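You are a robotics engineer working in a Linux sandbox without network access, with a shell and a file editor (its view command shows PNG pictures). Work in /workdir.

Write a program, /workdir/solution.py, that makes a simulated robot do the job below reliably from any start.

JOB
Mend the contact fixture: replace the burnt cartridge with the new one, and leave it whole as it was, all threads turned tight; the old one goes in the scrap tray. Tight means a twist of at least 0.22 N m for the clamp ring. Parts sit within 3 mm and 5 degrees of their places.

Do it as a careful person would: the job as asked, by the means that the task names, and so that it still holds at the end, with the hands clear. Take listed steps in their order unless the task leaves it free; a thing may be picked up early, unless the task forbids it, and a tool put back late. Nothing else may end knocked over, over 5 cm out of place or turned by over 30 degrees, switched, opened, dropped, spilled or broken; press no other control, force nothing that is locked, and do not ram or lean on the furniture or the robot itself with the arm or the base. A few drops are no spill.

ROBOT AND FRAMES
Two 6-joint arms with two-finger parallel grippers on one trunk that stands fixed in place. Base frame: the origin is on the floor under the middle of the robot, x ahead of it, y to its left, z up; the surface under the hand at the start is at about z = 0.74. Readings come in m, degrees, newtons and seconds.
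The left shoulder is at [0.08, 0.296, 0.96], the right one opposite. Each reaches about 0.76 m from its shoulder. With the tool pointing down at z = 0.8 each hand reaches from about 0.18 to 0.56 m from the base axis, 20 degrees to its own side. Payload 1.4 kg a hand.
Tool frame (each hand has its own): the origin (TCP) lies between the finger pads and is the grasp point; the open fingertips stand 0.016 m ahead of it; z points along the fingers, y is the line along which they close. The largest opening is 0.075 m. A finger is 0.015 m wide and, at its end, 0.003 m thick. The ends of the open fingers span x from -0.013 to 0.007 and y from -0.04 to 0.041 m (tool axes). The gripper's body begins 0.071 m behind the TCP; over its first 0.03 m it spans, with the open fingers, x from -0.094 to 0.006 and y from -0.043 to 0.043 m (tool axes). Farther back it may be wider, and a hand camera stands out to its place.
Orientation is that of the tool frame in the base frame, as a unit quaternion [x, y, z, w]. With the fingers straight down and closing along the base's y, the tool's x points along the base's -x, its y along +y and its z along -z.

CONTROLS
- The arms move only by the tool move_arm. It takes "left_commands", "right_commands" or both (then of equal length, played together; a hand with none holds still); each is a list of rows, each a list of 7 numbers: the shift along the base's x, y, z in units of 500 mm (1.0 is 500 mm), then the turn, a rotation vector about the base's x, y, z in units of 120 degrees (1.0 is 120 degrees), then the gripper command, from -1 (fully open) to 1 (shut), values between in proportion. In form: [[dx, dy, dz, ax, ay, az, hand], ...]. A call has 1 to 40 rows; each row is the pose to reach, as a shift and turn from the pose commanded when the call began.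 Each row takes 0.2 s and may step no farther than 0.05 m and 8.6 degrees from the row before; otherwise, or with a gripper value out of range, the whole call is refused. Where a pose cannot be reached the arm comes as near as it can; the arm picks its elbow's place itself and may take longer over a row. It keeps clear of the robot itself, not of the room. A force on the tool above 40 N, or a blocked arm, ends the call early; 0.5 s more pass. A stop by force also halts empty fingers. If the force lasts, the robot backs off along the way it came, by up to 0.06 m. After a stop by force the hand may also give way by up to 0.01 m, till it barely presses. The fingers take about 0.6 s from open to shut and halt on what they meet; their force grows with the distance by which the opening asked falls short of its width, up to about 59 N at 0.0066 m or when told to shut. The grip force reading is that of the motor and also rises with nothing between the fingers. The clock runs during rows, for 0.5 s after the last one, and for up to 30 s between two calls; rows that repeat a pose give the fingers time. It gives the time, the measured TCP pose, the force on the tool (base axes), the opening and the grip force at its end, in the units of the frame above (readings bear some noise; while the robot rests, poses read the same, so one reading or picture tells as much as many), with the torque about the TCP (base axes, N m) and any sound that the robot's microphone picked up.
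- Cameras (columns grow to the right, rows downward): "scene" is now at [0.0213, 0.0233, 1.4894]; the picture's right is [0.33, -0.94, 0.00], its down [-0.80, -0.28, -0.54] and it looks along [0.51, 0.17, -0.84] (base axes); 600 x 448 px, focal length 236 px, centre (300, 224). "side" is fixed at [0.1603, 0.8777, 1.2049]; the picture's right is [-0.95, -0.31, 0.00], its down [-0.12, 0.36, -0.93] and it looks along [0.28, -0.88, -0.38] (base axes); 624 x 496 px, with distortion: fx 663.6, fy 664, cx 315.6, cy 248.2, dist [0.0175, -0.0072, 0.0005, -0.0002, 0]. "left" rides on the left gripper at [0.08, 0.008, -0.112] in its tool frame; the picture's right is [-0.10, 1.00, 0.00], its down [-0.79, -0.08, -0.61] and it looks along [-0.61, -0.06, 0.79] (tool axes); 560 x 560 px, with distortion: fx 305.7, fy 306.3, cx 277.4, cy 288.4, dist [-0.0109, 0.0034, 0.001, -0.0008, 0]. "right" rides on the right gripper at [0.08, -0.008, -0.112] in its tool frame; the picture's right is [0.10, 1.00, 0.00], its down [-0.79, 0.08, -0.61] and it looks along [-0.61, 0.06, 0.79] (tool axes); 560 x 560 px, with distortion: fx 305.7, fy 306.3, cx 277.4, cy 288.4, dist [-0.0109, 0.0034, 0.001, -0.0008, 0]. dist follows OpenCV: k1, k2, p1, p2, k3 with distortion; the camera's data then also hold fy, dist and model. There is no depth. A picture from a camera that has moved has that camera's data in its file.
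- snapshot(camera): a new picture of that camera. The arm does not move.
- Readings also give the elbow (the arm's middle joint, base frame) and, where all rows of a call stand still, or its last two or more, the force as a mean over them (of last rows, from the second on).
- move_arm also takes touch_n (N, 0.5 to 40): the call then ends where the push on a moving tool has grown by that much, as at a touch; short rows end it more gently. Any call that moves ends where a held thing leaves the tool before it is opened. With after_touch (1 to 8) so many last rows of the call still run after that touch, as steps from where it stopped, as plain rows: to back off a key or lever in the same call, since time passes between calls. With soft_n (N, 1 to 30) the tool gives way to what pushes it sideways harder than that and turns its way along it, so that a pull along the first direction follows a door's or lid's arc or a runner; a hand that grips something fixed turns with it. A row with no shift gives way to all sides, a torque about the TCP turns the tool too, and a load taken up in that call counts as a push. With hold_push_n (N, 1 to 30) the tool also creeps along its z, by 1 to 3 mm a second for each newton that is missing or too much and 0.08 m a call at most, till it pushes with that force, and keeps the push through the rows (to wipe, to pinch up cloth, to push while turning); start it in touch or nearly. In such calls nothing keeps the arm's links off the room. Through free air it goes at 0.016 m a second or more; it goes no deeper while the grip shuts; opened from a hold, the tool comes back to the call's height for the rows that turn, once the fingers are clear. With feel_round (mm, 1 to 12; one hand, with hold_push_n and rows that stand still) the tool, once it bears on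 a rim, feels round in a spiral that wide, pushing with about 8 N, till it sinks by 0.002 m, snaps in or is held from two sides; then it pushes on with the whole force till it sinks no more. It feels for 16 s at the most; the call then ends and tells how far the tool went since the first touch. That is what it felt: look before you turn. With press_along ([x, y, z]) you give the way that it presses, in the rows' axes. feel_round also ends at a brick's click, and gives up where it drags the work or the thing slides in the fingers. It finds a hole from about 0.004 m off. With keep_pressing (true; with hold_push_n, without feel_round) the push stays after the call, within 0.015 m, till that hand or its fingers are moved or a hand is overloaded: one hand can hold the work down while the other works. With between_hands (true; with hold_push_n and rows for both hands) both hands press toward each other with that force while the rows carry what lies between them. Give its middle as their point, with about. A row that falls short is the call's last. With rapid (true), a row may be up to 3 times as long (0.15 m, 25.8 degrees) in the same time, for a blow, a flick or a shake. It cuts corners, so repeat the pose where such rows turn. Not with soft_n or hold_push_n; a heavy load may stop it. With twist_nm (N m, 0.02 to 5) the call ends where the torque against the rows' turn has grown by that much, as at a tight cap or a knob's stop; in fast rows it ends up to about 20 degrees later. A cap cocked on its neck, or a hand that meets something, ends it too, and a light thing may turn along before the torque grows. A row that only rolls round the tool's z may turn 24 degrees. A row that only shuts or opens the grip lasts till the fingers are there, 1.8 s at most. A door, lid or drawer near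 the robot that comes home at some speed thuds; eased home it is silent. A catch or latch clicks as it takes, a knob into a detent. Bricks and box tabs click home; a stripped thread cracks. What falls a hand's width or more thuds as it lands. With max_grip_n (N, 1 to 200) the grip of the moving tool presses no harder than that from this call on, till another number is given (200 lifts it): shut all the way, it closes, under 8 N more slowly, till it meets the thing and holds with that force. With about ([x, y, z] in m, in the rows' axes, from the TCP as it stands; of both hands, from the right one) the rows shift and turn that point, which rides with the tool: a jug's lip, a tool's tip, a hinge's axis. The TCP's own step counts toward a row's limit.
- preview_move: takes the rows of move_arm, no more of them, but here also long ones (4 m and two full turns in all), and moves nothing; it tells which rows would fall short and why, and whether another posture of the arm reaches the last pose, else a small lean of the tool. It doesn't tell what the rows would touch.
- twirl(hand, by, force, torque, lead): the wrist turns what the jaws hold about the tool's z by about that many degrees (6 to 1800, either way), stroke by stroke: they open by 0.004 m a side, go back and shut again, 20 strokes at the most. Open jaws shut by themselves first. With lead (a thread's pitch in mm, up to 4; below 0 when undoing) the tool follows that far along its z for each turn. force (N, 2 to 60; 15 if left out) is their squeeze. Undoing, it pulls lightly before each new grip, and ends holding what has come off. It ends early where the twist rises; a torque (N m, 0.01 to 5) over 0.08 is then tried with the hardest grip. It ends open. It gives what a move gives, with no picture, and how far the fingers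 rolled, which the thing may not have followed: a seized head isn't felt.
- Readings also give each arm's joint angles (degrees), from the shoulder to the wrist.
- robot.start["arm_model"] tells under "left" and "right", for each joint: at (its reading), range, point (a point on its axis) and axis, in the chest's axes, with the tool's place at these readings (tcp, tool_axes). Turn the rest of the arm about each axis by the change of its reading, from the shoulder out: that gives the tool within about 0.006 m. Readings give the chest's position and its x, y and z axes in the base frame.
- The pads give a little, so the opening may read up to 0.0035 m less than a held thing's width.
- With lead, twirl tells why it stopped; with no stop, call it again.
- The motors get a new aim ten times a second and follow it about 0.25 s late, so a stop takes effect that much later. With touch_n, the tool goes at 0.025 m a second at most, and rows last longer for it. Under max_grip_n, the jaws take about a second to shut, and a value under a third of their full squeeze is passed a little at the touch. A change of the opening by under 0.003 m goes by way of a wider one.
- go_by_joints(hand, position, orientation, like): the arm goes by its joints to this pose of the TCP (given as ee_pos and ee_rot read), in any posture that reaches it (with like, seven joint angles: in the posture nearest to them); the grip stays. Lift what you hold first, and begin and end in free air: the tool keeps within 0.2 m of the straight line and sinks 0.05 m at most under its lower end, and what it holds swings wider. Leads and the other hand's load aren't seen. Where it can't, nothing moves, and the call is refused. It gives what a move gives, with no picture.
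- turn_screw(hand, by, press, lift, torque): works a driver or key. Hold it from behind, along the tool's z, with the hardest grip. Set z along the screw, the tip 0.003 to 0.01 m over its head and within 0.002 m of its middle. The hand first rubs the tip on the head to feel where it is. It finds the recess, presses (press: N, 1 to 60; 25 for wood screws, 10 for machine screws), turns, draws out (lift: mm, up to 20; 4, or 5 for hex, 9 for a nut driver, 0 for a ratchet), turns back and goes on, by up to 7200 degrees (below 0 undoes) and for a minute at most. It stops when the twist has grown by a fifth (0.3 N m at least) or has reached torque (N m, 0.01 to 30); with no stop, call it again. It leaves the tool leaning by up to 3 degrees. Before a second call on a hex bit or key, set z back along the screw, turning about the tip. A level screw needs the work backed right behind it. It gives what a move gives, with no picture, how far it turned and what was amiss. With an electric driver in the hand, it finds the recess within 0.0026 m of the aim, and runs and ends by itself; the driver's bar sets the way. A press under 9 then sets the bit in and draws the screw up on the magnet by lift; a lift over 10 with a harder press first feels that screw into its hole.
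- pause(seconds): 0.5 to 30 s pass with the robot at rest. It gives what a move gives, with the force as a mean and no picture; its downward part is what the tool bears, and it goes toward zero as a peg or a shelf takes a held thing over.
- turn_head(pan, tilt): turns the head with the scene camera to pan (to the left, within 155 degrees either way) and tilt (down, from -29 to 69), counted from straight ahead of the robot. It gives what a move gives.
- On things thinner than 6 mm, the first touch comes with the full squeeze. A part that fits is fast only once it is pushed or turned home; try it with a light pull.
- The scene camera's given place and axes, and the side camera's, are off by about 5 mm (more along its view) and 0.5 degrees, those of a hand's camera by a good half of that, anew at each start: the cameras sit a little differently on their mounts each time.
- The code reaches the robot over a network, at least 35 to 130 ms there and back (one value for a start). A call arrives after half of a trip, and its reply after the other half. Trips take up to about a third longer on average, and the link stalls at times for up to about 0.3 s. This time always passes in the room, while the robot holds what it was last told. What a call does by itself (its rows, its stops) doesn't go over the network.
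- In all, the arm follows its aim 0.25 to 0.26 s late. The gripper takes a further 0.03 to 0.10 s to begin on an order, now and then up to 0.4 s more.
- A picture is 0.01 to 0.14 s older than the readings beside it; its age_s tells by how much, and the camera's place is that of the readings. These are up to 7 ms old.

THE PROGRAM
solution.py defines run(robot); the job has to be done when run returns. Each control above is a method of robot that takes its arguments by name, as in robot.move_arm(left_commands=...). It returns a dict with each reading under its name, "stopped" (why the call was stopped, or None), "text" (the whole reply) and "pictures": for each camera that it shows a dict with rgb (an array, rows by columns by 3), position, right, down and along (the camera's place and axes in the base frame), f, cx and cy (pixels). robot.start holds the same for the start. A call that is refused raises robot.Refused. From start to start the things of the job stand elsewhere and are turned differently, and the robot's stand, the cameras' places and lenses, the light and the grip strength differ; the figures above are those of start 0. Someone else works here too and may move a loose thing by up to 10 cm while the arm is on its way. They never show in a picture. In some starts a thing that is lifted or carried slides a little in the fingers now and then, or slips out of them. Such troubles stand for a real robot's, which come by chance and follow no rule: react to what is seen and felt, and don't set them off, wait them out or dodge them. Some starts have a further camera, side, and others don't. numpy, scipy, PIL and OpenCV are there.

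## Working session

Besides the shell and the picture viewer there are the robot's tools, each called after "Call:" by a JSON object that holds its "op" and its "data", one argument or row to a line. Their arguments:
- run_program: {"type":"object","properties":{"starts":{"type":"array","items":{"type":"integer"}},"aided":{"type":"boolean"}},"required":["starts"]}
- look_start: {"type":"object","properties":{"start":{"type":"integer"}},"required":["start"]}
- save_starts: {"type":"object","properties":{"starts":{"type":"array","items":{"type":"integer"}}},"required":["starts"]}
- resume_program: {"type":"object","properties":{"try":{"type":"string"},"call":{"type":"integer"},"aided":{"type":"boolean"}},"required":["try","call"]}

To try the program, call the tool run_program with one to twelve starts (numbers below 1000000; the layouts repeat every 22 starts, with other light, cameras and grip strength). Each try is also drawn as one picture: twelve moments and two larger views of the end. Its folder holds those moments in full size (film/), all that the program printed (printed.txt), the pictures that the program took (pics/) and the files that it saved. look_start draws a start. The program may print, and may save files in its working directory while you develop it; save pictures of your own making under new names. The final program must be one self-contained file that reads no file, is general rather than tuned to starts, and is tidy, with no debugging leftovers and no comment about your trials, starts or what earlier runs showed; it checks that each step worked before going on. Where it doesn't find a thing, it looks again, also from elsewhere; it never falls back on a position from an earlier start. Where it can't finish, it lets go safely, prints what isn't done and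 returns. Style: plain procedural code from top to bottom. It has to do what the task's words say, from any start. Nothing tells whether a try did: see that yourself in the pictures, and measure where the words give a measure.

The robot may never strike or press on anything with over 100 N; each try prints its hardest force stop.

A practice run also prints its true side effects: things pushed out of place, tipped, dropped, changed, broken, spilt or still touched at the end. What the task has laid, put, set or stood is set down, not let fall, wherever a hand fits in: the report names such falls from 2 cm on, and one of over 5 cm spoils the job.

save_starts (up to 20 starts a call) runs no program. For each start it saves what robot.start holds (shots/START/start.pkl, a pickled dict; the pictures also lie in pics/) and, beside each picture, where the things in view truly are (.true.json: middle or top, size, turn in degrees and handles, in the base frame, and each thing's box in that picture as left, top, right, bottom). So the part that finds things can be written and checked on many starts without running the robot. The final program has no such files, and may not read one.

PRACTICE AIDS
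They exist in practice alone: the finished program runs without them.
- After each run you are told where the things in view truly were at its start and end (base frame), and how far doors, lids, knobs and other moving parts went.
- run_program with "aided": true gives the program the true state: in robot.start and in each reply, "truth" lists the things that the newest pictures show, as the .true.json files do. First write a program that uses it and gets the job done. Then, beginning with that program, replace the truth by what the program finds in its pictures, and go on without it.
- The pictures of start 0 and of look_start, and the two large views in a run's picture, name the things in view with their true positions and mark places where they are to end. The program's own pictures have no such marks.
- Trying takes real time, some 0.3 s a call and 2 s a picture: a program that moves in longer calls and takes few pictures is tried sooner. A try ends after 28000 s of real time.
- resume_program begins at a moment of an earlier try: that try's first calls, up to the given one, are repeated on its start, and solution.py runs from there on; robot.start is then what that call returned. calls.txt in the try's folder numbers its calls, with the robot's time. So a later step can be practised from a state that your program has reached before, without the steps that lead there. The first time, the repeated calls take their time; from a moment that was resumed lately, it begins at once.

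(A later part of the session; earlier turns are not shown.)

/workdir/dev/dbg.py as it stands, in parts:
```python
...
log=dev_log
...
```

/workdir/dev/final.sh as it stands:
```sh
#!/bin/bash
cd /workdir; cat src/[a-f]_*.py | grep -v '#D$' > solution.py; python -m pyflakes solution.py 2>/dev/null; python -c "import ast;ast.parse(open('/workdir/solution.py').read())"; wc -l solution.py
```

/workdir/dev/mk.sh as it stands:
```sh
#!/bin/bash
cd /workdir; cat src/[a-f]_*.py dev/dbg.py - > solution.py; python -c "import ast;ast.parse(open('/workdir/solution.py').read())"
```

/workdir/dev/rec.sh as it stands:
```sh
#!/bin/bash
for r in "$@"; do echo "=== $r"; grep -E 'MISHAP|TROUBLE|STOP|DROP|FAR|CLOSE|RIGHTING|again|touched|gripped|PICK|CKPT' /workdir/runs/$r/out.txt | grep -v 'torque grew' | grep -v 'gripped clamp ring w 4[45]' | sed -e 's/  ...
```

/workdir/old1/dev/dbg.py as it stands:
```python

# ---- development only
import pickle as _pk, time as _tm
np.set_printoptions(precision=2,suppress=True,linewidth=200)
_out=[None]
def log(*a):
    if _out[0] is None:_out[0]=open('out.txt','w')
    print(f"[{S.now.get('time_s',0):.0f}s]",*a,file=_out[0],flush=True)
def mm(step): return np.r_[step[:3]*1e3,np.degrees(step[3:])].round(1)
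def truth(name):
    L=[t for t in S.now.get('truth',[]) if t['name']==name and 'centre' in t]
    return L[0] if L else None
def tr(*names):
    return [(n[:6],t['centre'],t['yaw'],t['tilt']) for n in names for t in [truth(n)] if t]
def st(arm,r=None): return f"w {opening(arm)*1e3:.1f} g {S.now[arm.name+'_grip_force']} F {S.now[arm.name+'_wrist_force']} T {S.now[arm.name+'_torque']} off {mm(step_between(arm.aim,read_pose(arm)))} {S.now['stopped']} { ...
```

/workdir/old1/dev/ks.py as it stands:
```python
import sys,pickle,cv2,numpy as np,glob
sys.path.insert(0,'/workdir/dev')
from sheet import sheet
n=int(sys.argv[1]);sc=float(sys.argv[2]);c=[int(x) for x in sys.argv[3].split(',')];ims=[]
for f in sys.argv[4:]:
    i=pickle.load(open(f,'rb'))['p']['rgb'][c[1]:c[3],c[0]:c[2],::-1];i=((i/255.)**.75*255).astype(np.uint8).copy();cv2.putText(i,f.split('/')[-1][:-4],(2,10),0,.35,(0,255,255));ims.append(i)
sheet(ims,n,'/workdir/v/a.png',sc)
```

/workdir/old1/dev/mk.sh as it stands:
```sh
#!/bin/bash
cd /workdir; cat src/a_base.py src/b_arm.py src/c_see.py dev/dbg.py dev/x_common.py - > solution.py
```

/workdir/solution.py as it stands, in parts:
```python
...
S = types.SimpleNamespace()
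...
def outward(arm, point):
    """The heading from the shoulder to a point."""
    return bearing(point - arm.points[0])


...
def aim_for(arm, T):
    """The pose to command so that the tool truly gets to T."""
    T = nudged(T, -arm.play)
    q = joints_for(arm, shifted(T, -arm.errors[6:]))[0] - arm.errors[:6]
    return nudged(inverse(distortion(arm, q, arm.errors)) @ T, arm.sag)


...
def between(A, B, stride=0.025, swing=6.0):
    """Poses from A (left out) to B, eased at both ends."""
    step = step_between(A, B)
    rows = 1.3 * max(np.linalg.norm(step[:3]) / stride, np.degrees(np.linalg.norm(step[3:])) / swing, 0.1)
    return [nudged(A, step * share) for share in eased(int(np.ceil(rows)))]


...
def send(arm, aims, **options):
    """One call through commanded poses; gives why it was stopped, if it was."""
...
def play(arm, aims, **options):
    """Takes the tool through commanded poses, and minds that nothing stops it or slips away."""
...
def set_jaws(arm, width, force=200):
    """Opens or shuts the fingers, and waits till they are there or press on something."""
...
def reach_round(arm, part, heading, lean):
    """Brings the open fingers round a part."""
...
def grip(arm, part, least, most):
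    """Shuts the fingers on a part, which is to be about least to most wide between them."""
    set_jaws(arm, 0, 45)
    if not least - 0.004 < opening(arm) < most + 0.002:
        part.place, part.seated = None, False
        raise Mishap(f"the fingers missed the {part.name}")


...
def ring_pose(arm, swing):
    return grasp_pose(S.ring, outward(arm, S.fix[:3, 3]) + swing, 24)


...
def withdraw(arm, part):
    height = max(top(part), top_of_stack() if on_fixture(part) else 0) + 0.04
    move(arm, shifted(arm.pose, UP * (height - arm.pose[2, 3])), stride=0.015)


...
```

Call:
{"op": "run_program", "data": {
  "starts": [500,501,502,503,504,505,506,507,508,509,510,511]
}}

```text
start 500: the program ran to its end; ended at 655 s after 368 calls; force stops 0; side effects: none; picture: runs/026_start500/film.png
truly, at the start (base frame, m): new cartridge middle [0.422, -0.268, 0.76], turned -173.0 degrees; guide barrel middle [0.48, -0.05, 0.814], turned -90.0 degrees; clamp ring middle [0.48, -0.05, 0.79], turned -90.0 degrees; scrap tray top [0.49, 0.15, 0.744], turned -90.0 degrees; spares holder middle [0.49, -0.23, 0.749], turned -90.0 degrees; scrap tray middle [0.49, 0.15, 0.754], turned -90.0 degrees
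truly, at the end (base frame, m): new cartridge middle [0.48, -0.05, 0.794], turned -147.0 degrees; guide barrel middle [0.48, -0.05, 0.814], turned -80.0 degrees; clamp ring middle [0.48, -0.05, 0.79], turned -47.0 degrees; burnt cartridge middle [0.504, 0.145, 0.764], turned -70.0 degrees; scrap tray top [0.49, 0.15, 0.744], turned -90.0 degrees; spares holder middle [0.49, -0.23, 0.749], turned -90.0 degrees; scrap tray middle [0.49, 0.15, 0.754], turned -90.0 degrees
Mishap: the guide barrel has been moved.
The fixture is mended.

start 501: the program ran to its end; ended at 597 s after 353 calls; force stops 0; side effects: none; picture: runs/026_start501/film.png
truly, at the start (base frame, m): new cartridge middle [0.314, -0.003, 0.76], turned 128.0 degrees; guide barrel middle [0.48, 0.05, 0.814], turned -90.0 degrees; clamp ring middle [0.48, 0.05, 0.79], turned -90.0 degrees; scrap tray top [0.49, 0.25, 0.744], turned -90.0 degrees; scrap tray middle [0.49, 0.25, 0.754], turned -90.0 degrees; spares holder middle [0.49, -0.13, 0.749], turned -90.0 degrees
truly, at the end (base frame, m): new cartridge middle [0.48, 0.05, 0.794], turned 150.0 degrees; guide barrel middle [0.48, 0.05, 0.814], turned -90.0 degrees; clamp ring middle [0.48, 0.05, 0.79], turned -47.0 degrees; burnt cartridge middle [0.498, 0.251, 0.764], turned -65.0 degrees; scrap tray top [0.49, 0.25, 0.744], turned -90.0 degrees; scrap tray middle [0.49, 0.25, 0.754], turned -90.0 degrees; spares holder middle [0.49, -0.13, 0.749], turned -90.0 degrees
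The fixture is mended.

start 502: the program ran to its end; ended at 570 s after 336 calls; force stops 0; side effects: none; picture: runs/026_start502/film.png
truly, at the start (base frame, m): new cartridge middle [0.408, 0.035, 0.76], turned -65.0 degrees; guide barrel middle [0.53, 0.1, 0.814], turned -90.0 degrees; clamp ring middle [0.53, 0.1, 0.79], turned -90.0 degrees; scrap tray top [0.54, 0.3, 0.744], turned -90.0 degrees; scrap tray middle [0.54, 0.3, 0.754], turned -90.0 degrees; spares holder middle [0.54, -0.08, 0.749], turned -90.0 degrees
truly, at the end (base frame, m): new cartridge middle [0.53, 0.1, 0.794], turned -51.0 degrees; guide barrel middle [0.53, 0.1, 0.814], turned -90.0 degrees; clamp ring middle [0.53, 0.1, 0.79], turned -167.0 degrees; burnt cartridge middle [0.547, 0.301, 0.764], turned -66.0 degrees; scrap tray top [0.54, 0.3, 0.744], turned -90.0 degrees; scrap tray middle [0.54, 0.3, 0.754], turned -90.0 degrees; spares holder middle [0.54, -0.08, 0.749], turned -90.0 degrees
The fixture is mended.

start 503: the program ran to its end; ended at 604 s after 351 calls; force stops 0; side effects: none; picture: runs/026_start503/film.png
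truly, at the start (base frame, m): new cartridge middle [0.561, 0.001, 0.76], turned -132.0 degrees; guide barrel middle [0.48, -0.1, 0.814], turned -90.0 degrees; clamp ring middle [0.48, -0.1, 0.79], turned -90.0 degrees; scrap tray top [0.49, 0.1, 0.744], turned -90.0 degrees; scrap tray middle [0.49, 0.1, 0.754], turned -90.0 degrees; spares holder middle [0.49, -0.28, 0.749], turned -90.0 degrees
truly, at the end (base frame, m): new cartridge middle [0.48, -0.1, 0.794], turned -147.0 degrees; guide barrel middle [0.48, -0.1, 0.814], turned -102.0 degrees; clamp ring middle [0.48, -0.1, 0.79], turned -51.0 degrees; burnt cartridge middle [0.506, 0.09, 0.764], turned -70.0 degrees; scrap tray top [0.49, 0.1, 0.744], turned -90.0 degrees; spares holder middle [0.49, -0.28, 0.749], turned -90.0 degrees; scrap tray middle [0.49, 0.1, 0.754], turned -90.0 degrees
Mishap: the guide barrel has been moved.
The fixture is mended.

start 504: the program ran to its end; ended at 582 s after 337 calls; force stops 0; side effects: none; picture: runs/026_start504/film.png
truly, at the start (base frame, m): new cartridge middle [0.555, -0.22, 0.76], turned -119.0 degrees; guide barrel middle [0.48, -0.05, 0.814], turned -90.0 degrees; clamp ring middle [0.48, -0.05, 0.79], turned -90.0 degrees; scrap tray top [0.49, 0.15, 0.744], turned -90.0 degrees; spares holder middle [0.49, -0.23, 0.749], turned -90.0 degrees; scrap tray middle [0.49, 0.15, 0.754], turned -90.0 degrees
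truly, at the end (base frame, m): new cartridge middle [0.48, -0.05, 0.794], turned -94.0 degrees; guide barrel middle [0.48, -0.049, 0.814], turned -89.0 degrees; clamp ring middle [0.48, -0.05, 0.79], turned -49.0 degrees; burnt cartridge middle [0.503, 0.147, 0.764], turned -68.0 degrees; scrap tray top [0.49, 0.15, 0.744], turned -90.0 degrees; spares holder middle [0.49, -0.23, 0.749], turned -90.0 degrees; scrap tray middle [0.49, 0.15, 0.754], turned -90.0 degrees
The fixture is mended.

start 505: the program ran to its end; ended at 570 s after 340 calls; force stops 0; side effects: none; picture: runs/026_start505/film.png
truly, at the start (base frame, m): new cartridge middle [0.553, 0.168, 0.76], turned 175.0 degrees; guide barrel middle [0.48, 0.1, 0.814], turned -90.0 degrees; clamp ring middle [0.48, 0.1, 0.79], turned -90.0 degrees; scrap tray top [0.49, 0.3, 0.744], turned -90.0 degrees; scrap tray middle [0.49, 0.3, 0.754], turned -90.0 degrees; spares holder middle [0.49, -0.08, 0.749], turned -90.0 degrees
truly, at the end (base frame, m): new cartridge middle [0.48, 0.1, 0.794], turned 164.0 degrees; guide barrel middle [0.48, 0.1, 0.814], turned -90.0 degrees; clamp ring middle [0.48, 0.1, 0.79], turned -49.0 degrees; burnt cartridge middle [0.498, 0.301, 0.764], turned -64.0 degrees; scrap tray top [0.49, 0.3, 0.744], turned -90.0 degrees; scrap tray middle [0.49, 0.3, 0.754], turned -90.0 degrees; spares holder middle [0.49, -0.08, 0.749], turned -90.0 degrees
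The fixture is mended.

start 506: the program ran to its end; ended at 755 s after 442 calls; force stops 0; side effects: none; picture: runs/026_start506/film.png
truly, at the start (base frame, m): new cartridge middle [0.384, 0.128, 0.76], turned -145.0 degrees; guide barrel middle [0.48, 0.1, 0.814], turned -90.0 degrees; clamp ring middle [0.48, 0.1, 0.79], turned -90.0 degrees; scrap tray top [0.49, 0.3, 0.744], turned -90.0 degrees; scrap tray middle [0.49, 0.3, 0.754], turned -90.0 degrees; spares holder middle [0.49, -0.08, 0.749], turned -90.0 degrees
truly, at the end (base frame, m): new cartridge middle [0.48, 0.1, 0.794], turned -142.0 degrees; guide barrel middle [0.48, 0.1, 0.814], turned -119.0 degrees; clamp ring middle [0.48, 0.1, 0.79], turned -101.0 degrees; burnt cartridge middle [0.497, 0.302, 0.764], turned -64.0 degrees; scrap tray top [0.49, 0.3, 0.744], turned -90.0 degrees; scrap tray middle [0.49, 0.3, 0.754], turned -90.0 degrees; spares holder middle [0.49, -0.08, 0.749], turned -90.0 degrees
Mishap: the clamp ring slipped out of the fingers.
Mishap: the guide barrel slipped out of the fingers.
The fixture is mended.

start 507: the program ran to its end; ended at 575 s after 334 calls; force stops 0; side effects: none; picture: runs/026_start507/film.png
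truly, at the start (base frame, m): new cartridge middle [0.541, -0.167, 0.76], turned 122.0 degrees; guide barrel middle [0.48, -0.05, 0.814], turned -90.0 degrees; clamp ring middle [0.48, -0.05, 0.79], turned -90.0 degrees; scrap tray top [0.49, 0.15, 0.744], turned -90.0 degrees; scrap tray middle [0.49, 0.15, 0.754], turned -90.0 degrees; spares holder middle [0.49, -0.23, 0.749], turned -90.0 degrees
truly, at the end (base frame, m): new cartridge middle [0.48, -0.05, 0.794], turned 135.0 degrees; guide barrel middle [0.48, -0.05, 0.814], turned -90.0 degrees; clamp ring middle [0.48, -0.05, 0.79], turned -50.0 degrees; burnt cartridge middle [0.502, 0.141, 0.764], turned -70.0 degrees; scrap tray top [0.49, 0.15, 0.744], turned -90.0 degrees; spares holder middle [0.49, -0.23, 0.749], turned -90.0 degrees; scrap tray middle [0.49, 0.15, 0.754], turned -90.0 degrees
The fixture is mended.

start 508: the program ran to its end; ended at 637 s after 380 calls; force stops 0; side effects: none; picture: runs/026_start508/film.png
truly, at the start (base frame, m): new cartridge middle [0.388, -0.041, 0.76], turned -151.0 degrees; guide barrel middle [0.48, 0.0, 0.814], turned -90.0 degrees; clamp ring middle [0.48, 0.0, 0.79], turned -90.0 degrees; scrap tray top [0.49, 0.2, 0.744], turned -90.0 degrees; scrap tray middle [0.49, 0.2, 0.754], turned -90.0 degrees; spares holder middle [0.49, -0.18, 0.749], turned -90.0 degrees
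truly, at the end (base frame, m): new cartridge middle [0.48, 0.001, 0.794], turned -155.0 degrees; guide barrel middle [0.48, 0.001, 0.814], turned -89.0 degrees; clamp ring middle [0.48, 0.0, 0.79], turned 166.0 degrees; burnt cartridge middle [0.502, 0.195, 0.764], turned -69.0 degrees; scrap tray top [0.49, 0.2, 0.744], turned -90.0 degrees; spares holder middle [0.49, -0.18, 0.749], turned -90.0 degrees; scrap tray middle [0.49, 0.2, 0.754], turned -90.0 degrees
Mishap: the clamp ring slipped out of the fingers.
The fixture is mended.

start 509: the program ran to its end; ended at 565 s after 327 calls; force stops 0; side effects: none; picture: runs/026_start509/film.png
truly, at the start (base frame, m): new cartridge middle [0.391, -0.169, 0.76], turned -97.0 degrees; guide barrel middle [0.48, -0.05, 0.814], turned -90.0 degrees; clamp ring middle [0.48, -0.05, 0.79], turned -90.0 degrees; scrap tray top [0.49, 0.15, 0.744], turned -90.0 degrees; spares holder middle [0.49, -0.23, 0.749], turned -90.0 degrees; scrap tray middle [0.49, 0.15, 0.754], turned -90.0 degrees
truly, at the end (base frame, m): new cartridge middle [0.48, -0.05, 0.794], turned -88.0 degrees; guide barrel middle [0.48, -0.05, 0.814], turned -90.0 degrees; clamp ring middle [0.48, -0.05, 0.79], turned -169.0 degrees; burnt cartridge middle [0.505, 0.144, 0.764], turned -70.0 degrees; scrap tray top [0.49, 0.15, 0.744], turned -90.0 degrees; spares holder middle [0.49, -0.23, 0.749], turned -90.0 degrees; scrap tray middle [0.49, 0.15, 0.754], turned -90.0 degrees
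The fixture is mended.

start 510: the program ran to its end; ended at 676 s after 403 calls; force stops 0; side effects: none; picture: runs/026_start510/film.png
truly, at the start (base frame, m): new cartridge middle [0.321, 0.039, 0.76], turned -157.0 degrees; guide barrel middle [0.48, 0.1, 0.814], turned -90.0 degrees; clamp ring middle [0.48, 0.1, 0.79], turned -90.0 degrees; scrap tray top [0.49, 0.3, 0.744], turned -90.0 degrees; scrap tray middle [0.49, 0.3, 0.754], turned -90.0 degrees; spares holder middle [0.49, -0.08, 0.749], turned -90.0 degrees
truly, at the end (base frame, m): new cartridge middle [0.48, 0.1, 0.794], turned -138.0 degrees; guide barrel middle [0.48, 0.1, 0.814], turned -97.0 degrees; clamp ring middle [0.48, 0.1, 0.79], turned -70.0 degrees; burnt cartridge middle [0.499, 0.302, 0.764], turned -66.0 degrees; scrap tray top [0.49, 0.3, 0.744], turned -90.0 degrees; scrap tray middle [0.49, 0.3, 0.754], turned -90.0 degrees; spares holder middle [0.49, -0.08, 0.749], turned -90.0 degrees
Mishap: the clamp ring slipped out of the fingers.
Mishap: the guide barrel has been moved.
The fixture is mended.

start 511: the program ran to its end; ended at 655 s after 383 calls; force stops 0; side effects: none; picture: runs/026_start511/film.png
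truly, at the start (base frame, m): new cartridge middle [0.488, -0.011, 0.76], turned -139.0 degrees; guide barrel middle [0.48, -0.1, 0.814], turned -90.0 degrees; clamp ring middle [0.48, -0.1, 0.79], turned -90.0 degrees; scrap tray top [0.49, 0.1, 0.744], turned -90.0 degrees; scrap tray middle [0.49, 0.1, 0.754], turned -90.0 degrees; spares holder middle [0.49, -0.28, 0.749], turned -90.0 degrees
truly, at the end (base frame, m): new cartridge middle [0.48, -0.1, 0.794], turned -148.0 degrees; guide barrel middle [0.48, -0.1, 0.814], turned -125.0 degrees; clamp ring middle [0.48, -0.1, 0.79], turned -166.0 degrees; burnt cartridge middle [0.5, 0.093, 0.764], turned -72.0 degrees; scrap tray top [0.49, 0.1, 0.744], turned -90.0 degrees; spares holder middle [0.49, -0.28, 0.749], turned -90.0 degrees; scrap tray middle [0.49, 0.1, 0.754], turned -90.0 degrees
Mishap: the guide barrel is not where it was.
The fixture is mended.
```

```bash
cd /workdir; ls runs/026_start508 runs/026_start508/film | head -40; head -c 900 runs/026_start508/calls.txt; echo; tail -n 5 runs/026_start508/calls.txt | cut -c1-300; for s in 506 508 510; do grep -niE 'left the tool|thud|stopped' runs/026_start$s/calls.txt | cut -c1-220 | head -5; done
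```

```text
runs/026_start508:
calls.txt
film
film.png
pics
printed.txt
solution.py

runs/026_start508/film:
00_0s.png
01_27s.png
02_62s.png
03_91s.png
04_120s.png
05_151s.png
06_206s.png
07_255s.png
08_317s.png
09_396s.png
10_524s.png
11_637s.png
1 1.0 s move_arm
2 3.3 s move_arm
3 3.4 s snapshot
4 4.4 s move_arm
5 7.5 s move_arm
6 7.6 s snapshot
7 10.0 s move_arm
8 12.4 s move_arm
9 12.4 s snapshot
10 12.5 s snapshot
11 12.6 s snapshot
12 12.8 s snapshot
13 14.5 s move_arm
14 16.9 s move_arm
15 16.9 s snapshot
16 18.5 s move_arm
17 18.6 s snapshot
18 20.4 s move_arm
19 20.5 s snapshot
20 23.3 s move_arm
21 23.3 s snapshot
22 27.1 s move_arm
23 30.1 s move_arm
24 30.1 s snapshot
25 31.8 s move_arm
26 31.8 s snapshot
27 34.5 s move_arm
28 34.5 s snapshot
29 39.2 s move_arm
30 39.3 s snapshot
31 40.1 s move_arm
32 41.0 s move_arm
33 42.5 s move_arm
34 42.6 s snapshot
35 43.6 s move_arm
36 47.7 s move_arm
37 47.8 s snapshot
38 49.6 s move_arm
39 54.2 s move_arm
40 55.6 s move_arm
41 56.5 s move_arm
42 57.7 s move_arm
43 62.3 s move_arm
44 64.1 s move_arm
45 68.7 s move_arm
46 70.0 s move_arm
47 71.0 s move_arm
48 72.2 s move_arm
49 
376 628.3 s move_arm
377 631.3 s move_arm
378 632.5 s move_arm
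379 633.2 s move_arm
380 636.8 s move_arm
```

View /workdir/runs/026_start506/film.png

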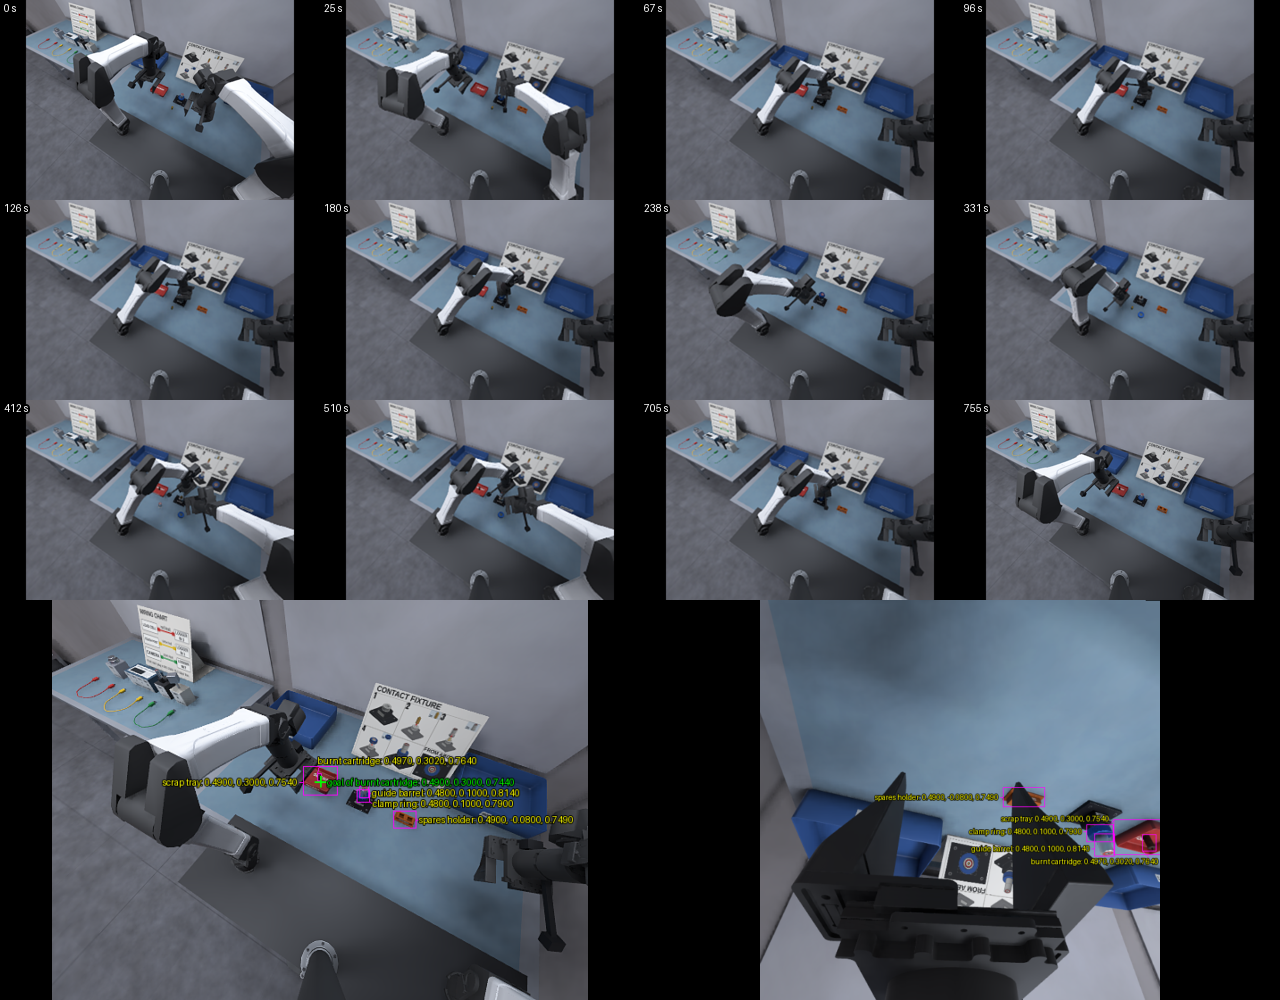

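```bash
cd /workdir; cat > dev/check_tight.py <<'E'

_run=run
def run(robot):
    _run(robot)
    if not S.tight:return
    arm,ring=S.worker,S.ring
    reach_round(arm,ring,outward(arm,S.fix[:3,3])-20,24);grip(arm,ring,ring.width,ring.width)
    send(arm,[arm.aim]*3);tw=[S.now[arm.name+'_torque'][2]]
    for swing in np.arange(-19,12,1.0):
        play(arm,between(arm.aim,aim_for(arm,ring_pose(arm,swing)))*3);tw.append(S.now[arm.name+'_torque'][2])
    log('UNDO',tw);print('undo twist: first',tw[0],'peak',min(tw),'last',tw[-3:])
    set_jaws(arm,.07);withdraw(arm,ring)
E
dev/mk.sh < dev/check_tight.py
```

```text
(no output)
```

Call:
{"op": "run_program", "data": {
  "starts": [506,508,510,502,504,511],
  "aided": true
}}

```text
start 506: the program ran to its end; ended at 628 s after 376 calls; force stops 0; side effects: none; picture: runs/027_start506/film.png
truly, at the start (base frame, m): new cartridge middle [0.384, 0.128, 0.76], turned -145.0 degrees; guide barrel middle [0.48, 0.1, 0.814], turned -90.0 degrees; clamp ring middle [0.48, 0.1, 0.79], turned -90.0 degrees; scrap tray top [0.49, 0.3, 0.744], turned -90.0 degrees; scrap tray middle [0.49, 0.3, 0.754], turned -90.0 degrees; spares holder middle [0.49, -0.08, 0.749], turned -90.0 degrees
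truly, at the end (base frame, m): new cartridge middle [0.48, 0.1, 0.794], turned -143.0 degrees; guide barrel middle [0.48, 0.1, 0.814], turned -89.0 degrees; clamp ring middle [0.48, 0.1, 0.791], turned -137.0 degrees; burnt cartridge middle [0.495, 0.302, 0.764], turned -63.0 degrees; scrap tray top [0.49, 0.3, 0.744], turned -90.0 degrees; spares holder middle [0.49, -0.08, 0.749], turned -90.0 degrees; scrap tray middle [0.49, 0.3, 0.754], turned -90.0 degrees; leaflet middle [0.796, 0.032, 0.873], turned -90.0 degrees
The fixture is mended.
undo twist: first 0.03 peak -0.48 last [-0.05, -0.05, 0.0]

start 508: the program ran to its end; ended at 618 s after 378 calls; force stops 0; side effects: none; picture: runs/027_start508/film.png
truly, at the start (base frame, m): new cartridge middle [0.388, -0.041, 0.76], turned -151.0 degrees; guide barrel middle [0.48, 0.0, 0.814], turned -90.0 degrees; clamp ring middle [0.48, 0.0, 0.79], turned -90.0 degrees; scrap tray top [0.49, 0.2, 0.744], turned -90.0 degrees; scrap tray middle [0.49, 0.2, 0.754], turned -90.0 degrees; spares holder middle [0.49, -0.18, 0.749], turned -90.0 degrees
truly, at the end (base frame, m): new cartridge middle [0.48, 0.0, 0.794], turned -157.0 degrees; guide barrel middle [0.48, 0.0, 0.814], turned -90.0 degrees; clamp ring middle [0.48, 0.0, 0.791], turned -145.0 degrees; burnt cartridge middle [0.501, 0.196, 0.764], turned -69.0 degrees; scrap tray top [0.49, 0.2, 0.744], turned -90.0 degrees; spares holder middle [0.49, -0.18, 0.749], turned -90.0 degrees; scrap tray middle [0.49, 0.2, 0.754], turned -90.0 degrees; leaflet middle [0.855, -0.013, 0.873], turned -88.0 degrees
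The fixture is mended.
undo twist: first 0.01 peak -0.44 last [-0.06, -0.04, -0.05]

start 510: the program ran to its end; ended at 692 s after 430 calls; force stops 0; side effects: none; picture: runs/027_start510/film.png
truly, at the start (base frame, m): new cartridge middle [0.321, 0.039, 0.76], turned -157.0 degrees; guide barrel middle [0.48, 0.1, 0.814], turned -90.0 degrees; clamp ring middle [0.48, 0.1, 0.79], turned -90.0 degrees; scrap tray top [0.49, 0.3, 0.744], turned -90.0 degrees; scrap tray middle [0.49, 0.3, 0.754], turned -90.0 degrees; spares holder middle [0.49, -0.08, 0.749], turned -90.0 degrees
truly, at the end (base frame, m): new cartridge middle [0.48, 0.1, 0.794], turned -139.0 degrees; guide barrel middle [0.48, 0.1, 0.814], turned -119.0 degrees; clamp ring middle [0.48, 0.1, 0.791], turned -137.0 degrees; burnt cartridge middle [0.499, 0.301, 0.764], turned -65.0 degrees; scrap tray top [0.49, 0.3, 0.744], turned -90.0 degrees; spares holder middle [0.49, -0.08, 0.749], turned -90.0 degrees; scrap tray middle [0.49, 0.3, 0.754], turned -90.0 degrees; leaflet middle [0.766, 0.027, 0.873], turned -97.0 degrees
Mishap: the guide barrel slipped out of the fingers.
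The fixture is mended.
undo twist: first 0.01 peak -0.53 last [-0.02, -0.01, -0.04]

start 502: the program ran to its end; ended at 631 s after 386 calls; force stops 0; side effects: none; picture: runs/027_start502/film.png
truly, at the start (base frame, m): new cartridge middle [0.408, 0.035, 0.76], turned -65.0 degrees; guide barrel middle [0.53, 0.1, 0.814], turned -90.0 degrees; clamp ring middle [0.53, 0.1, 0.79], turned -90.0 degrees; scrap tray top [0.54, 0.3, 0.744], turned -90.0 degrees; scrap tray middle [0.54, 0.3, 0.754], turned -90.0 degrees; spares holder middle [0.54, -0.08, 0.749], turned -90.0 degrees
truly, at the end (base frame, m): new cartridge middle [0.53, 0.1, 0.794], turned -51.0 degrees; guide barrel middle [0.53, 0.1, 0.814], turned -90.0 degrees; clamp ring middle [0.53, 0.1, 0.791], turned -138.0 degrees; burnt cartridge middle [0.55, 0.301, 0.764], turned -66.0 degrees; scrap tray top [0.54, 0.3, 0.744], turned -90.0 degrees; spares holder middle [0.54, -0.08, 0.749], turned -90.0 degrees; scrap tray middle [0.54, 0.3, 0.754], turned -90.0 degrees; leaflet middle [0.86, 0.113, 0.873], turned -101.0 degrees
The fixture is mended.
undo twist: first -0.05 peak -0.46 last [-0.01, -0.08, -0.08]

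start 504: the program ran to its end; ended at 652 s after 391 calls; force stops 0; side effects: none; picture: runs/027_start504/film.png
truly, at the start (base frame, m): new cartridge middle [0.555, -0.22, 0.76], turned -119.0 degrees; guide barrel middle [0.48, -0.05, 0.814], turned -90.0 degrees; clamp ring middle [0.48, -0.05, 0.79], turned -90.0 degrees; scrap tray top [0.49, 0.15, 0.744], turned -90.0 degrees; spares holder middle [0.49, -0.23, 0.749], turned -90.0 degrees; scrap tray middle [0.49, 0.15, 0.754], turned -90.0 degrees
truly, at the end (base frame, m): new cartridge middle [0.48, -0.05, 0.794], turned -96.0 degrees; guide barrel middle [0.48, -0.05, 0.814], turned -90.0 degrees; clamp ring middle [0.48, -0.05, 0.791], turned -28.0 degrees; burnt cartridge middle [0.501, 0.145, 0.764], turned -68.0 degrees; scrap tray top [0.49, 0.15, 0.744], turned -90.0 degrees; spares holder middle [0.49, -0.23, 0.749], turned -90.0 degrees; scrap tray middle [0.49, 0.15, 0.754], turned -90.0 degrees; leaflet middle [0.768, 0.015, 0.873], turned -106.0 degrees
The fixture is mended.
undo twist: first 0.02 peak -0.49 last [-0.05, -0.02, -0.03]

start 511: the program ran to its end; ended at 460 s after 313 calls; force stops 0; side effects: none; picture: runs/027_start511/film.png
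truly, at the start (base frame, m): new cartridge middle [0.488, -0.011, 0.76], turned -139.0 degrees; guide barrel middle [0.48, -0.1, 0.814], turned -90.0 degrees; clamp ring middle [0.48, -0.1, 0.79], turned -90.0 degrees; scrap tray top [0.49, 0.1, 0.744], turned -90.0 degrees; scrap tray middle [0.49, 0.1, 0.754], turned -90.0 degrees; spares holder middle [0.49, -0.28, 0.749], turned -90.0 degrees
truly, at the end (base frame, m): new cartridge middle [0.48, -0.1, 0.794], turned -147.0 degrees; guide barrel middle [0.48, -0.1, 0.814], turned -89.0 degrees; clamp ring middle [0.213, -0.306, 0.749], turned -108.0 degrees; burnt cartridge middle [0.504, 0.093, 0.764], turned -71.0 degrees; scrap tray top [0.49, 0.1, 0.744], turned -90.0 degrees; spares holder middle [0.49, -0.28, 0.749], turned -90.0 degrees; scrap tray middle [0.49, 0.1, 0.754], turned -90.0 degrees
Mishap: the clamp ring slipped out of the fingers.
Mishap: the right arm fell short of a pose.
Mishap: the right arm fell short of a pose.
Mishap: the right arm fell short of a pose.
Mishap: the right arm fell short of a pose.
Mishap: the right arm fell short of a pose.
Mishap: the right arm fell short of a pose.
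Mishap: the right arm fell short of a pose.
Mishap: the right arm fell short of a pose.
Mishap: the right arm fell short of a pose.
Giving up: too much went wrong.
The right hand did not get clear: the right arm fell short of a pose.
Not done: screw the clamp ring tight.
```

```bash
cd /workdir; H=30 W=200 dev/rec.sh 027_start511; grep -E 'TEXT' runs/027_start511/out.txt | cut -c1-220 | head -6; grep -B12 -m1 'MISHAP' runs/027_start511/out.txt | cut -c1-200; grep -B8 -m1 'MISHAP' runs/027_start510/out.txt | cut -c1-200
```

```text
=== 027_start511
[377s c235] MISHAP the clamp ring slipped out of the fingers
[408s c261] FAR clamp ring [((0.72), 'mid [-269. -210. 8.] tilt 0 top->0 err [-2. -4. -1.] true tilt 0'), ((0.5), 'mid [-266. -196. 22.] tilt 90 top->64 err [ 1. 10. 13.] true tilt 0'), ((0.0), 'mid [
[418s c266] CLOSE clamp ring 0.28 mid [-271. -209. 8.] tilt 0 top->0 err [-4. -3. -1.] true tilt 0
[421s c268] MISHAP the right arm fell short of a pose
[425s c273] MISHAP the right arm fell short of a pose
[430s c278] MISHAP the right arm fell short of a pose
[434s c283] MISHAP the right arm fell short of a pose
[439s c288] MISHAP the right arm fell short of a pose
[443s c293] MISHAP the right arm fell short of a pose
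[447s c298] MISHAP the right arm fell short of a pose
[452s c303] MISHAP the right arm fell short of a pose
[456s c308] MISHAP the right arm fell short of a pose
[456s c308] TROUBLE too much went wrong
[421s c268] TEXT right hand out of reach, approached as far as the arm can: row 6 (row 6: the arm would meet the robot's body; short by 0.004 m and 5.0 degrees)
[425s c273] TEXT right hand out of reach, approached as far as the arm can: row 1 (row 1: the arm would meet the robot's body; short by 0.008 m and 0.0 degrees)
[430s c278] TEXT right hand out of reach, approached as far as the arm can: row 1 (row 1: the arm would meet the robot's body; short by 0.007 m and 0.0 degrees)
[434s c283] TEXT right hand out of reach, approached as far as the arm can: row 1 (row 1: the arm would meet the robot's body; short by 0.008 m and 0.0 degrees)
[439s c288] TEXT right hand out of reach, approached as far as the arm can: row 1 (row 1: the arm would meet the robot's body; short by 0.008 m and 0.0 degrees)
[443s c293] TEXT right hand out of reach, approached as far as the arm can: row 1 (row 1: the arm would meet the robot's body; short by 0.008 m and 0.0 degrees)
[358s c225]    seated guide barrel 0.87 [ 0.7  0.4 50. ] err [ 0.5  0.4 -0.1] tilt 0.5/0 chg [ 0.7  0.4 -0.   0.1 -0.5 -0. ]
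[358s c225] CKPT 225 225
[358s c225] PICK clamp ring right 0 22
[365s c229] look right k49 127 0.91 [ 0.3 -1.1  0.9 -0.2 -0.  -0.1]
[365s c229]    spot clamp ring 0.71 [-104.8  -42.4    0.2] err [-1.5 -0.5 -0.3] tilt 0.4/0 chg [-0.4 -0.6 -0.1 -0.2  0.3 -0. ]
[365s c229]    spot clamp ring 0.71 [-104.7  -42.4    0.2] err [-1.5 -0.5 -0.3] tilt 0.4/0 chg [-0.4 -0.6 -0.1 -0.2  0.3 -0. ]
[370s c232] look right k50 106 0.83 [-0.5  0.5  0.6 -0.1  0.1  0. ]
[370s c232]    spot clamp ring 0.76 [-104.9  -42.4    0.4] err [-1.7 -0.6 -0.1] tilt 0.1/0 chg [-0.1 -0.   0.2  0.   0.1 -0. ]
[370s c232]    spot clamp ring 0.76 [-104.9  -42.4    0.4] err [-1.7 -0.6 -0.1] tilt 0.1/0 chg [-0.1 -0.   0.2  0.   0.1 -0. ]
[370s c232]    reach [ 0.8  1.6  1.3  0.   0.  -0. ] w 72.4 g 0.1 F [-0.8, -1.0, 0.4] T [0.03, -0.01, -0.01] off [ 1.1  1.   1.   0.1 -0.1 -0.1]
[372s c233] gripped clamp ring w 43.9 g 44.1 F [-0.8, 0.0, 0.3] T [0.01, -0.02, 0.04] off [ 0.8  1.5  0.4  0.1 -0.3  0.1]
[377s c235] STOP right stopped in row 19 (right hand): the held thing left the tool; the commanded pose is now the measured one w 0.0 g 2.6 F [0.0, -0.4, -0.8] T [-0.03, 0.02, -0.03] off [0. 0. 0. 0. 
[377s c235] MISHAP the clamp ring slipped out of the fingers
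[311s c197]    spot guide barrel 1.0 [ -78.1 -100.2    0.8] err [-0.1 -1.5  0.8] tilt 0.0/0 chg [-0.4  0.4  0.1  0.   0.   0. ]
[311s c197]    reach [ 0.4 -0.4 -1.8  0.1  0.2 -0.2] w 51.5 g 0.1 F [-0.7, 0.0, -1.4] T [-0.04, -0.06, -0.01] off [ 0.1  0.2 -2.2  0.1  0.2 -0.1]
[314s c199] look left k41 75 0.86 [ 0.2  0.7 -1.4 -0.1 -0.  -0.1]
[314s c199]    spot guide barrel 0.98 [ -78.3 -100.2    1. ] err [-0.3 -1.5  1. ] tilt 0.1/0 chg [-0.2  0.1  0.2  0.1  0.   0. ]
[314s c199]    spot guide barrel 0.98 [ -78.3 -100.2    1. ] err [-0.3 -1.5  1. ] tilt 0.1/0 chg [-0.2  0.1  0.2  0.1  0.   0. ]
[314s c199]    reach [ 1.1 -0.5  1.3  0.  -0.1 -0.1] w 51.5 g 0.1 F [0.9, -0.4, 0.2] T [0.0, 0.01, -0.01] off [ 0.9 -0.2  0.5  0.1 -0.1 -0.1]
[316s c200] gripped guide barrel w 23.4 g 43.9 F [-0.4, -0.8, -0.3] T [-0.04, -0.01, -0.03] off [ 0.1  0.5 -0.   0.  -0.1 -0.2]
[320s c202] STOP left stopped in row 7 (left hand): the held thing left the tool; the commanded pose is now the measured one w 0.0 g 0.0 F [-2.2, 1.4, 0.8] T [0.03, -0.01, 0.01] off [0. 0. 0. 0. 0. 0.
[320s c202] MISHAP the guide barrel slipped out of the fingers
```

View /workdir/runs/027_start511/film.png

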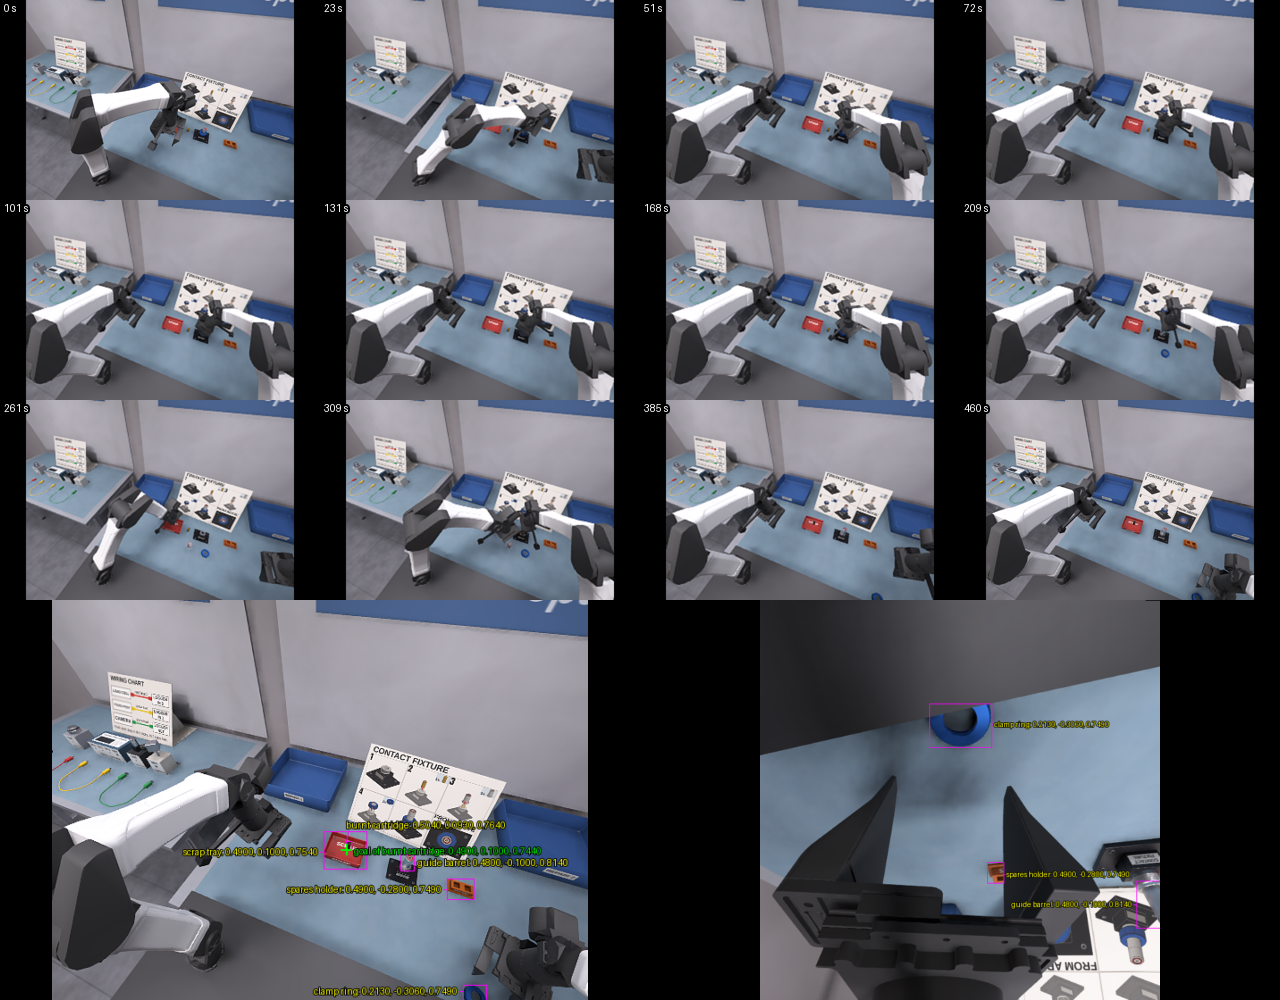

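```bash
cd /workdir; dev/mk.sh </dev/null; for f in grip take lift travel grasp_pose set_jaws move play between glide reach_round pick_up slipped; do python - $f <<'E'
import ast,sys,difflib
def g(p):
    s=open(p).read()
    for n in ast.parse(s).body:
        if getattr(n,'name','')==sys.argv[1]:return [l for l in ast.get_source_segment(s,n).split('\n') if not l.endswith('#D')]
    return []
d=[l for l in difflib.unified_diff(g('old1/sol_022.py'),g('solution.py'),lineterm='',n=0) if l[:2] not in('--','++','@@')]
if d:print('==',sys.argv[1]);print('\n'.join(x[:170] for x in d))
E
done; grep -n 'grasp=' old1/sol_022.py | cut -c1-200; for r in 018 019 020 021 022 023 025 027; do echo $r $(ls -d runs/${r}_* | wc -l) $(grep -l 'held thing left' runs/${r}_*/out.txt | sed 's/.*start//;s/.out.txt//' | tr '\n' ' '); done
```

```text
== grip
-def grip(arm, part, force=45):
-    set_jaws(arm, 0, force)
-    if not -0.004 < opening(arm) - part.width < 0.002:
+def grip(arm, part, least, most):
+    """Shuts the fingers on a part, which is to be about least to most wide between them."""
+    set_jaws(arm, 0, 45)
+    if not least - 0.004 < opening(arm) < most + 0.002:
+        part.place, part.seated = None, False
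== take
-def take(arm, part):
-    """Notes that the fingers hold a part, in the middle between them."""
+def take(arm, part, stance=np.eye(4), swing=0):
+    """Notes that the fingers hold a part in the middle between them, and how it is to be put down."""
-    arm.in_hand[1, 3] -= apply(arm.in_hand, UP * part.grasp)[1]
+    arm.in_hand[1, 3] -= apply(arm.in_hand, UP * part.height / 2)[1]
+    arm.stance, arm.swing = stance, swing
+    dev_taken(part)
== lift
-        glide(arm, shifted(arm.pose, UP * max(top_of_stack() + 0.004 - part.place[2, 3], 0.001)))
+        glide(arm, shifted(arm.pose, UP * max(top_of_stack() + 0.004 - body(part, part.place)[:, 2].min(), 0.001)))
== travel
-    points = gripper_points(arm)
+    points = gripper_points(arm, count=3)
-        points = np.vstack([points, apply(arm.in_hand, np.vstack([circle(0, arm.held.radius, 12)[:, 0], [0, 0, 0]]))])
+        load = np.vstack([body(arm.held, arm.in_hand), arm.in_hand[:3, 3]])
+        points = np.vstack([points, load, load - 0.008 * UP @ arm.pose[:3, :3]])
== set_jaws
-    arm.grip = float(np.clip(1 - 2 * width / 0.075, -1, 1))
+    width = min(width, 0.075)
+    arm.grip = float(1 - 2 * width / 0.075)
== play
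-        if arm.held and opening(arm) < arm.held.width - 0.005:
+        if slipped(arm):
== reach_round
-    go_home(other(arm))
+    make_way(other(arm), middle(part))
-    clear = max(top_of_stack() if on_fixture(part) else 0, part.place[2, 3] + part.height) + 0.035
+    clear = max(top_of_stack() if on_fixture(part) else 0, top(part)) + 0.035
== pick_up
-    if holding(part):
-        return holding(part)
-    if part is S.ring and on_fixture(part):
+    if part is S.ring and on_fixture(part) and foot(part) < part.seat + 0.004:
+        part.tried.append(grasp_pose(part, heading, lean))
-        grip(arm, part)
+        grip(arm, part, part.width, part.width)
== slipped
+def slipped(arm):
+    return arm.held is not None and opening(arm) < min(arm.held.width, arm.held.height) - 0.005
568:                     grasp=36, width=16, mouth=50, seat=34, patch=23, patch_height=18)
573:                        grasp=36, width=24, mouth=68, seat=50, patch=10, patch_height=48)
576:                      grasp=17, width=44.5, mouth=86, seat=42, loose=46.5, patch=38, patch_height=10)
018 3
019 12
020 12
021 12 207
022 12 303 310
023 12 406
025 12 406 412 418
027 6 510 511
```

```bash
cd /workdir; grep -E 'look (left|right)' runs/027_start511/out.txt | tail -14 | cut -c1-60; cat dev/off.py | head -30; cat dev/ks.py; ls runs/024*; cat runs/024*/out.txt | head -30 | cut -c1-200
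```

```text
[365s c229] look right k49 127 0.91 [ 0.3 -1.1  0.9 -0.2 -0.
[370s c232] look right k50 106 0.83 [-0.5  0.5  0.6 -0.1  0.
[387s c243] look left k51 148 0.96 [ 0.6 -1.3  1.1 -0.3 -0.3
[389s c245] look right k52 154 0.9 [-1.4  1.2  3.   0.3 -0.3
[391s c247] look left k53 136 0.92 [-0.6 -1.4  0.6 -0.2 -0.1
[393s c249] look right k54 143 0.92 [-1.4  1.2 -0.3  0.2  0.
[395s c251] look left k55 143 0.97 [ 1.2  1.6 -0.8  0.3 -0.1
[397s c253] look right k56 108 0.89 [ 1.3 -2.7  1.2 -0.2 -0.
[399s c255] look left k57 0 0 [ 0.  0. -0. -0.  0.  0.]
[401s c257] look right k58 138 0.88 [ 0.1  5.1 -2.1  0.2 -0.
[408s c260] look left k59 142 0.97 [-0.4  1.4 -1.3  0.2  0.2
[408s c261] look right k60 136 0.9 [-0.7 -4.3 -2.8 -0.3  0.3
[415s c264] look right k61 0 0 [ 0.  0. -0.  0. -0.  0.]
[418s c266] look right k62 0 0 [ 0. -0.  0.  0. -0.  0.]
import glob,pickle,sys
sys.path.insert(0,'/workdir/dev')
from sheet import sheet
for f in sorted(glob.glob('/workdir/src/[a-f]_*.py'))+['/workdir/dev/dbg.py']:exec(compile(open(f).read(),f,'exec'))
D.out=sys.stdout;D.keep=False
def loadk(run,n):
    (s,now),v,t=_U(open(f'/workdir/runs/{run}/k{n:03d}.pkl','rb')).load();vars(S).update(s);S.now=now;D.truth=t
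    view=types.SimpleNamespace(**v);view.rgb=cv2.GaussianBlur(view.picture["rgb"].astype(np.float32),(0,0),.6);view.mask=gripper_mask(view)
    fresh={p.name:p for p in S.parts};keep=dict(vars(S));name_things()
    for p in S.parts:vars(fresh[p.name]).update({a:b for a,b in vars(p).items() if a not in('place','seated','tried') or a not in vars(fresh[p.name])})
    vars(S).update(keep)
    if 'FIX' in globals():D.fix=FIX[run]
    return view
def gam(rgb,g=.7):return np.ascontiguousarray(((rgb[...,::-1]/255.)**g*255).astype(np.uint8))
def overlay(view,part,T,half=60,sc=4):
    p,cam=view.picture,view.camera
    e,c=part_edges(view,part,T);u=project(p,cam,e[:,0]);m=np.clip(project(p,cam,apply(T,UP*part.height/2)).astype(int)-half,0,560-2*half)
    im=cv2.resize(gam(p['rgb'][m[1]:m[1]+2*half,m[0]:m[0]+2*half]),None,fx=sc,fy=sc,interpolation=cv2.INTER_CUBIC)
    for x,cc in zip(u,c):cv2.circle(im,tuple(np.round((x-m+.5)*sc-.5).astype(int)),1,(0,255,0) if cc else (255,0,255),-1)
    return im
# ks.py cols scale x0,y0,x1,y1 run n n n ...   (a new run name may come between numbers)
exec(open('/workdir/dev/off.py').read())
n=int(sys.argv[1]);sc=float(sys.argv[2]);c=[int(x) for x in sys.argv[3].split(',')];ims=[]
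for a in sys.argv[4:]:
    if not a.isdigit():run=a;continue
    v=loadk(run,int(a));i=gam(v.picture['rgb'][c[1]:c[3],c[0]:c[2]],.75);cv2.putText(i,f'{run[4:]} {a} {v.arm.name}',(2,10),0,.4,(0,255,255));ims.append(i)
sheet(ims,n,'/workdir/v/a.png',sc)
runs/024_start400:
calls.txt
film
film.png
pics
prev.pkl
printed.txt
solution.py

runs/024_start401:
calls.txt
film
film.png
pics
prev.pkl
printed.txt
solution.py

runs/024_start402:
calls.txt
film
film.png
pics
prev.pkl
printed.txt
solution.py

runs/024_start403:
calls.txt
film
film.png
pics
prev.pkl
printed.txt
solution.pycat: 'runs/024*/out.txt': No such file or directory
```

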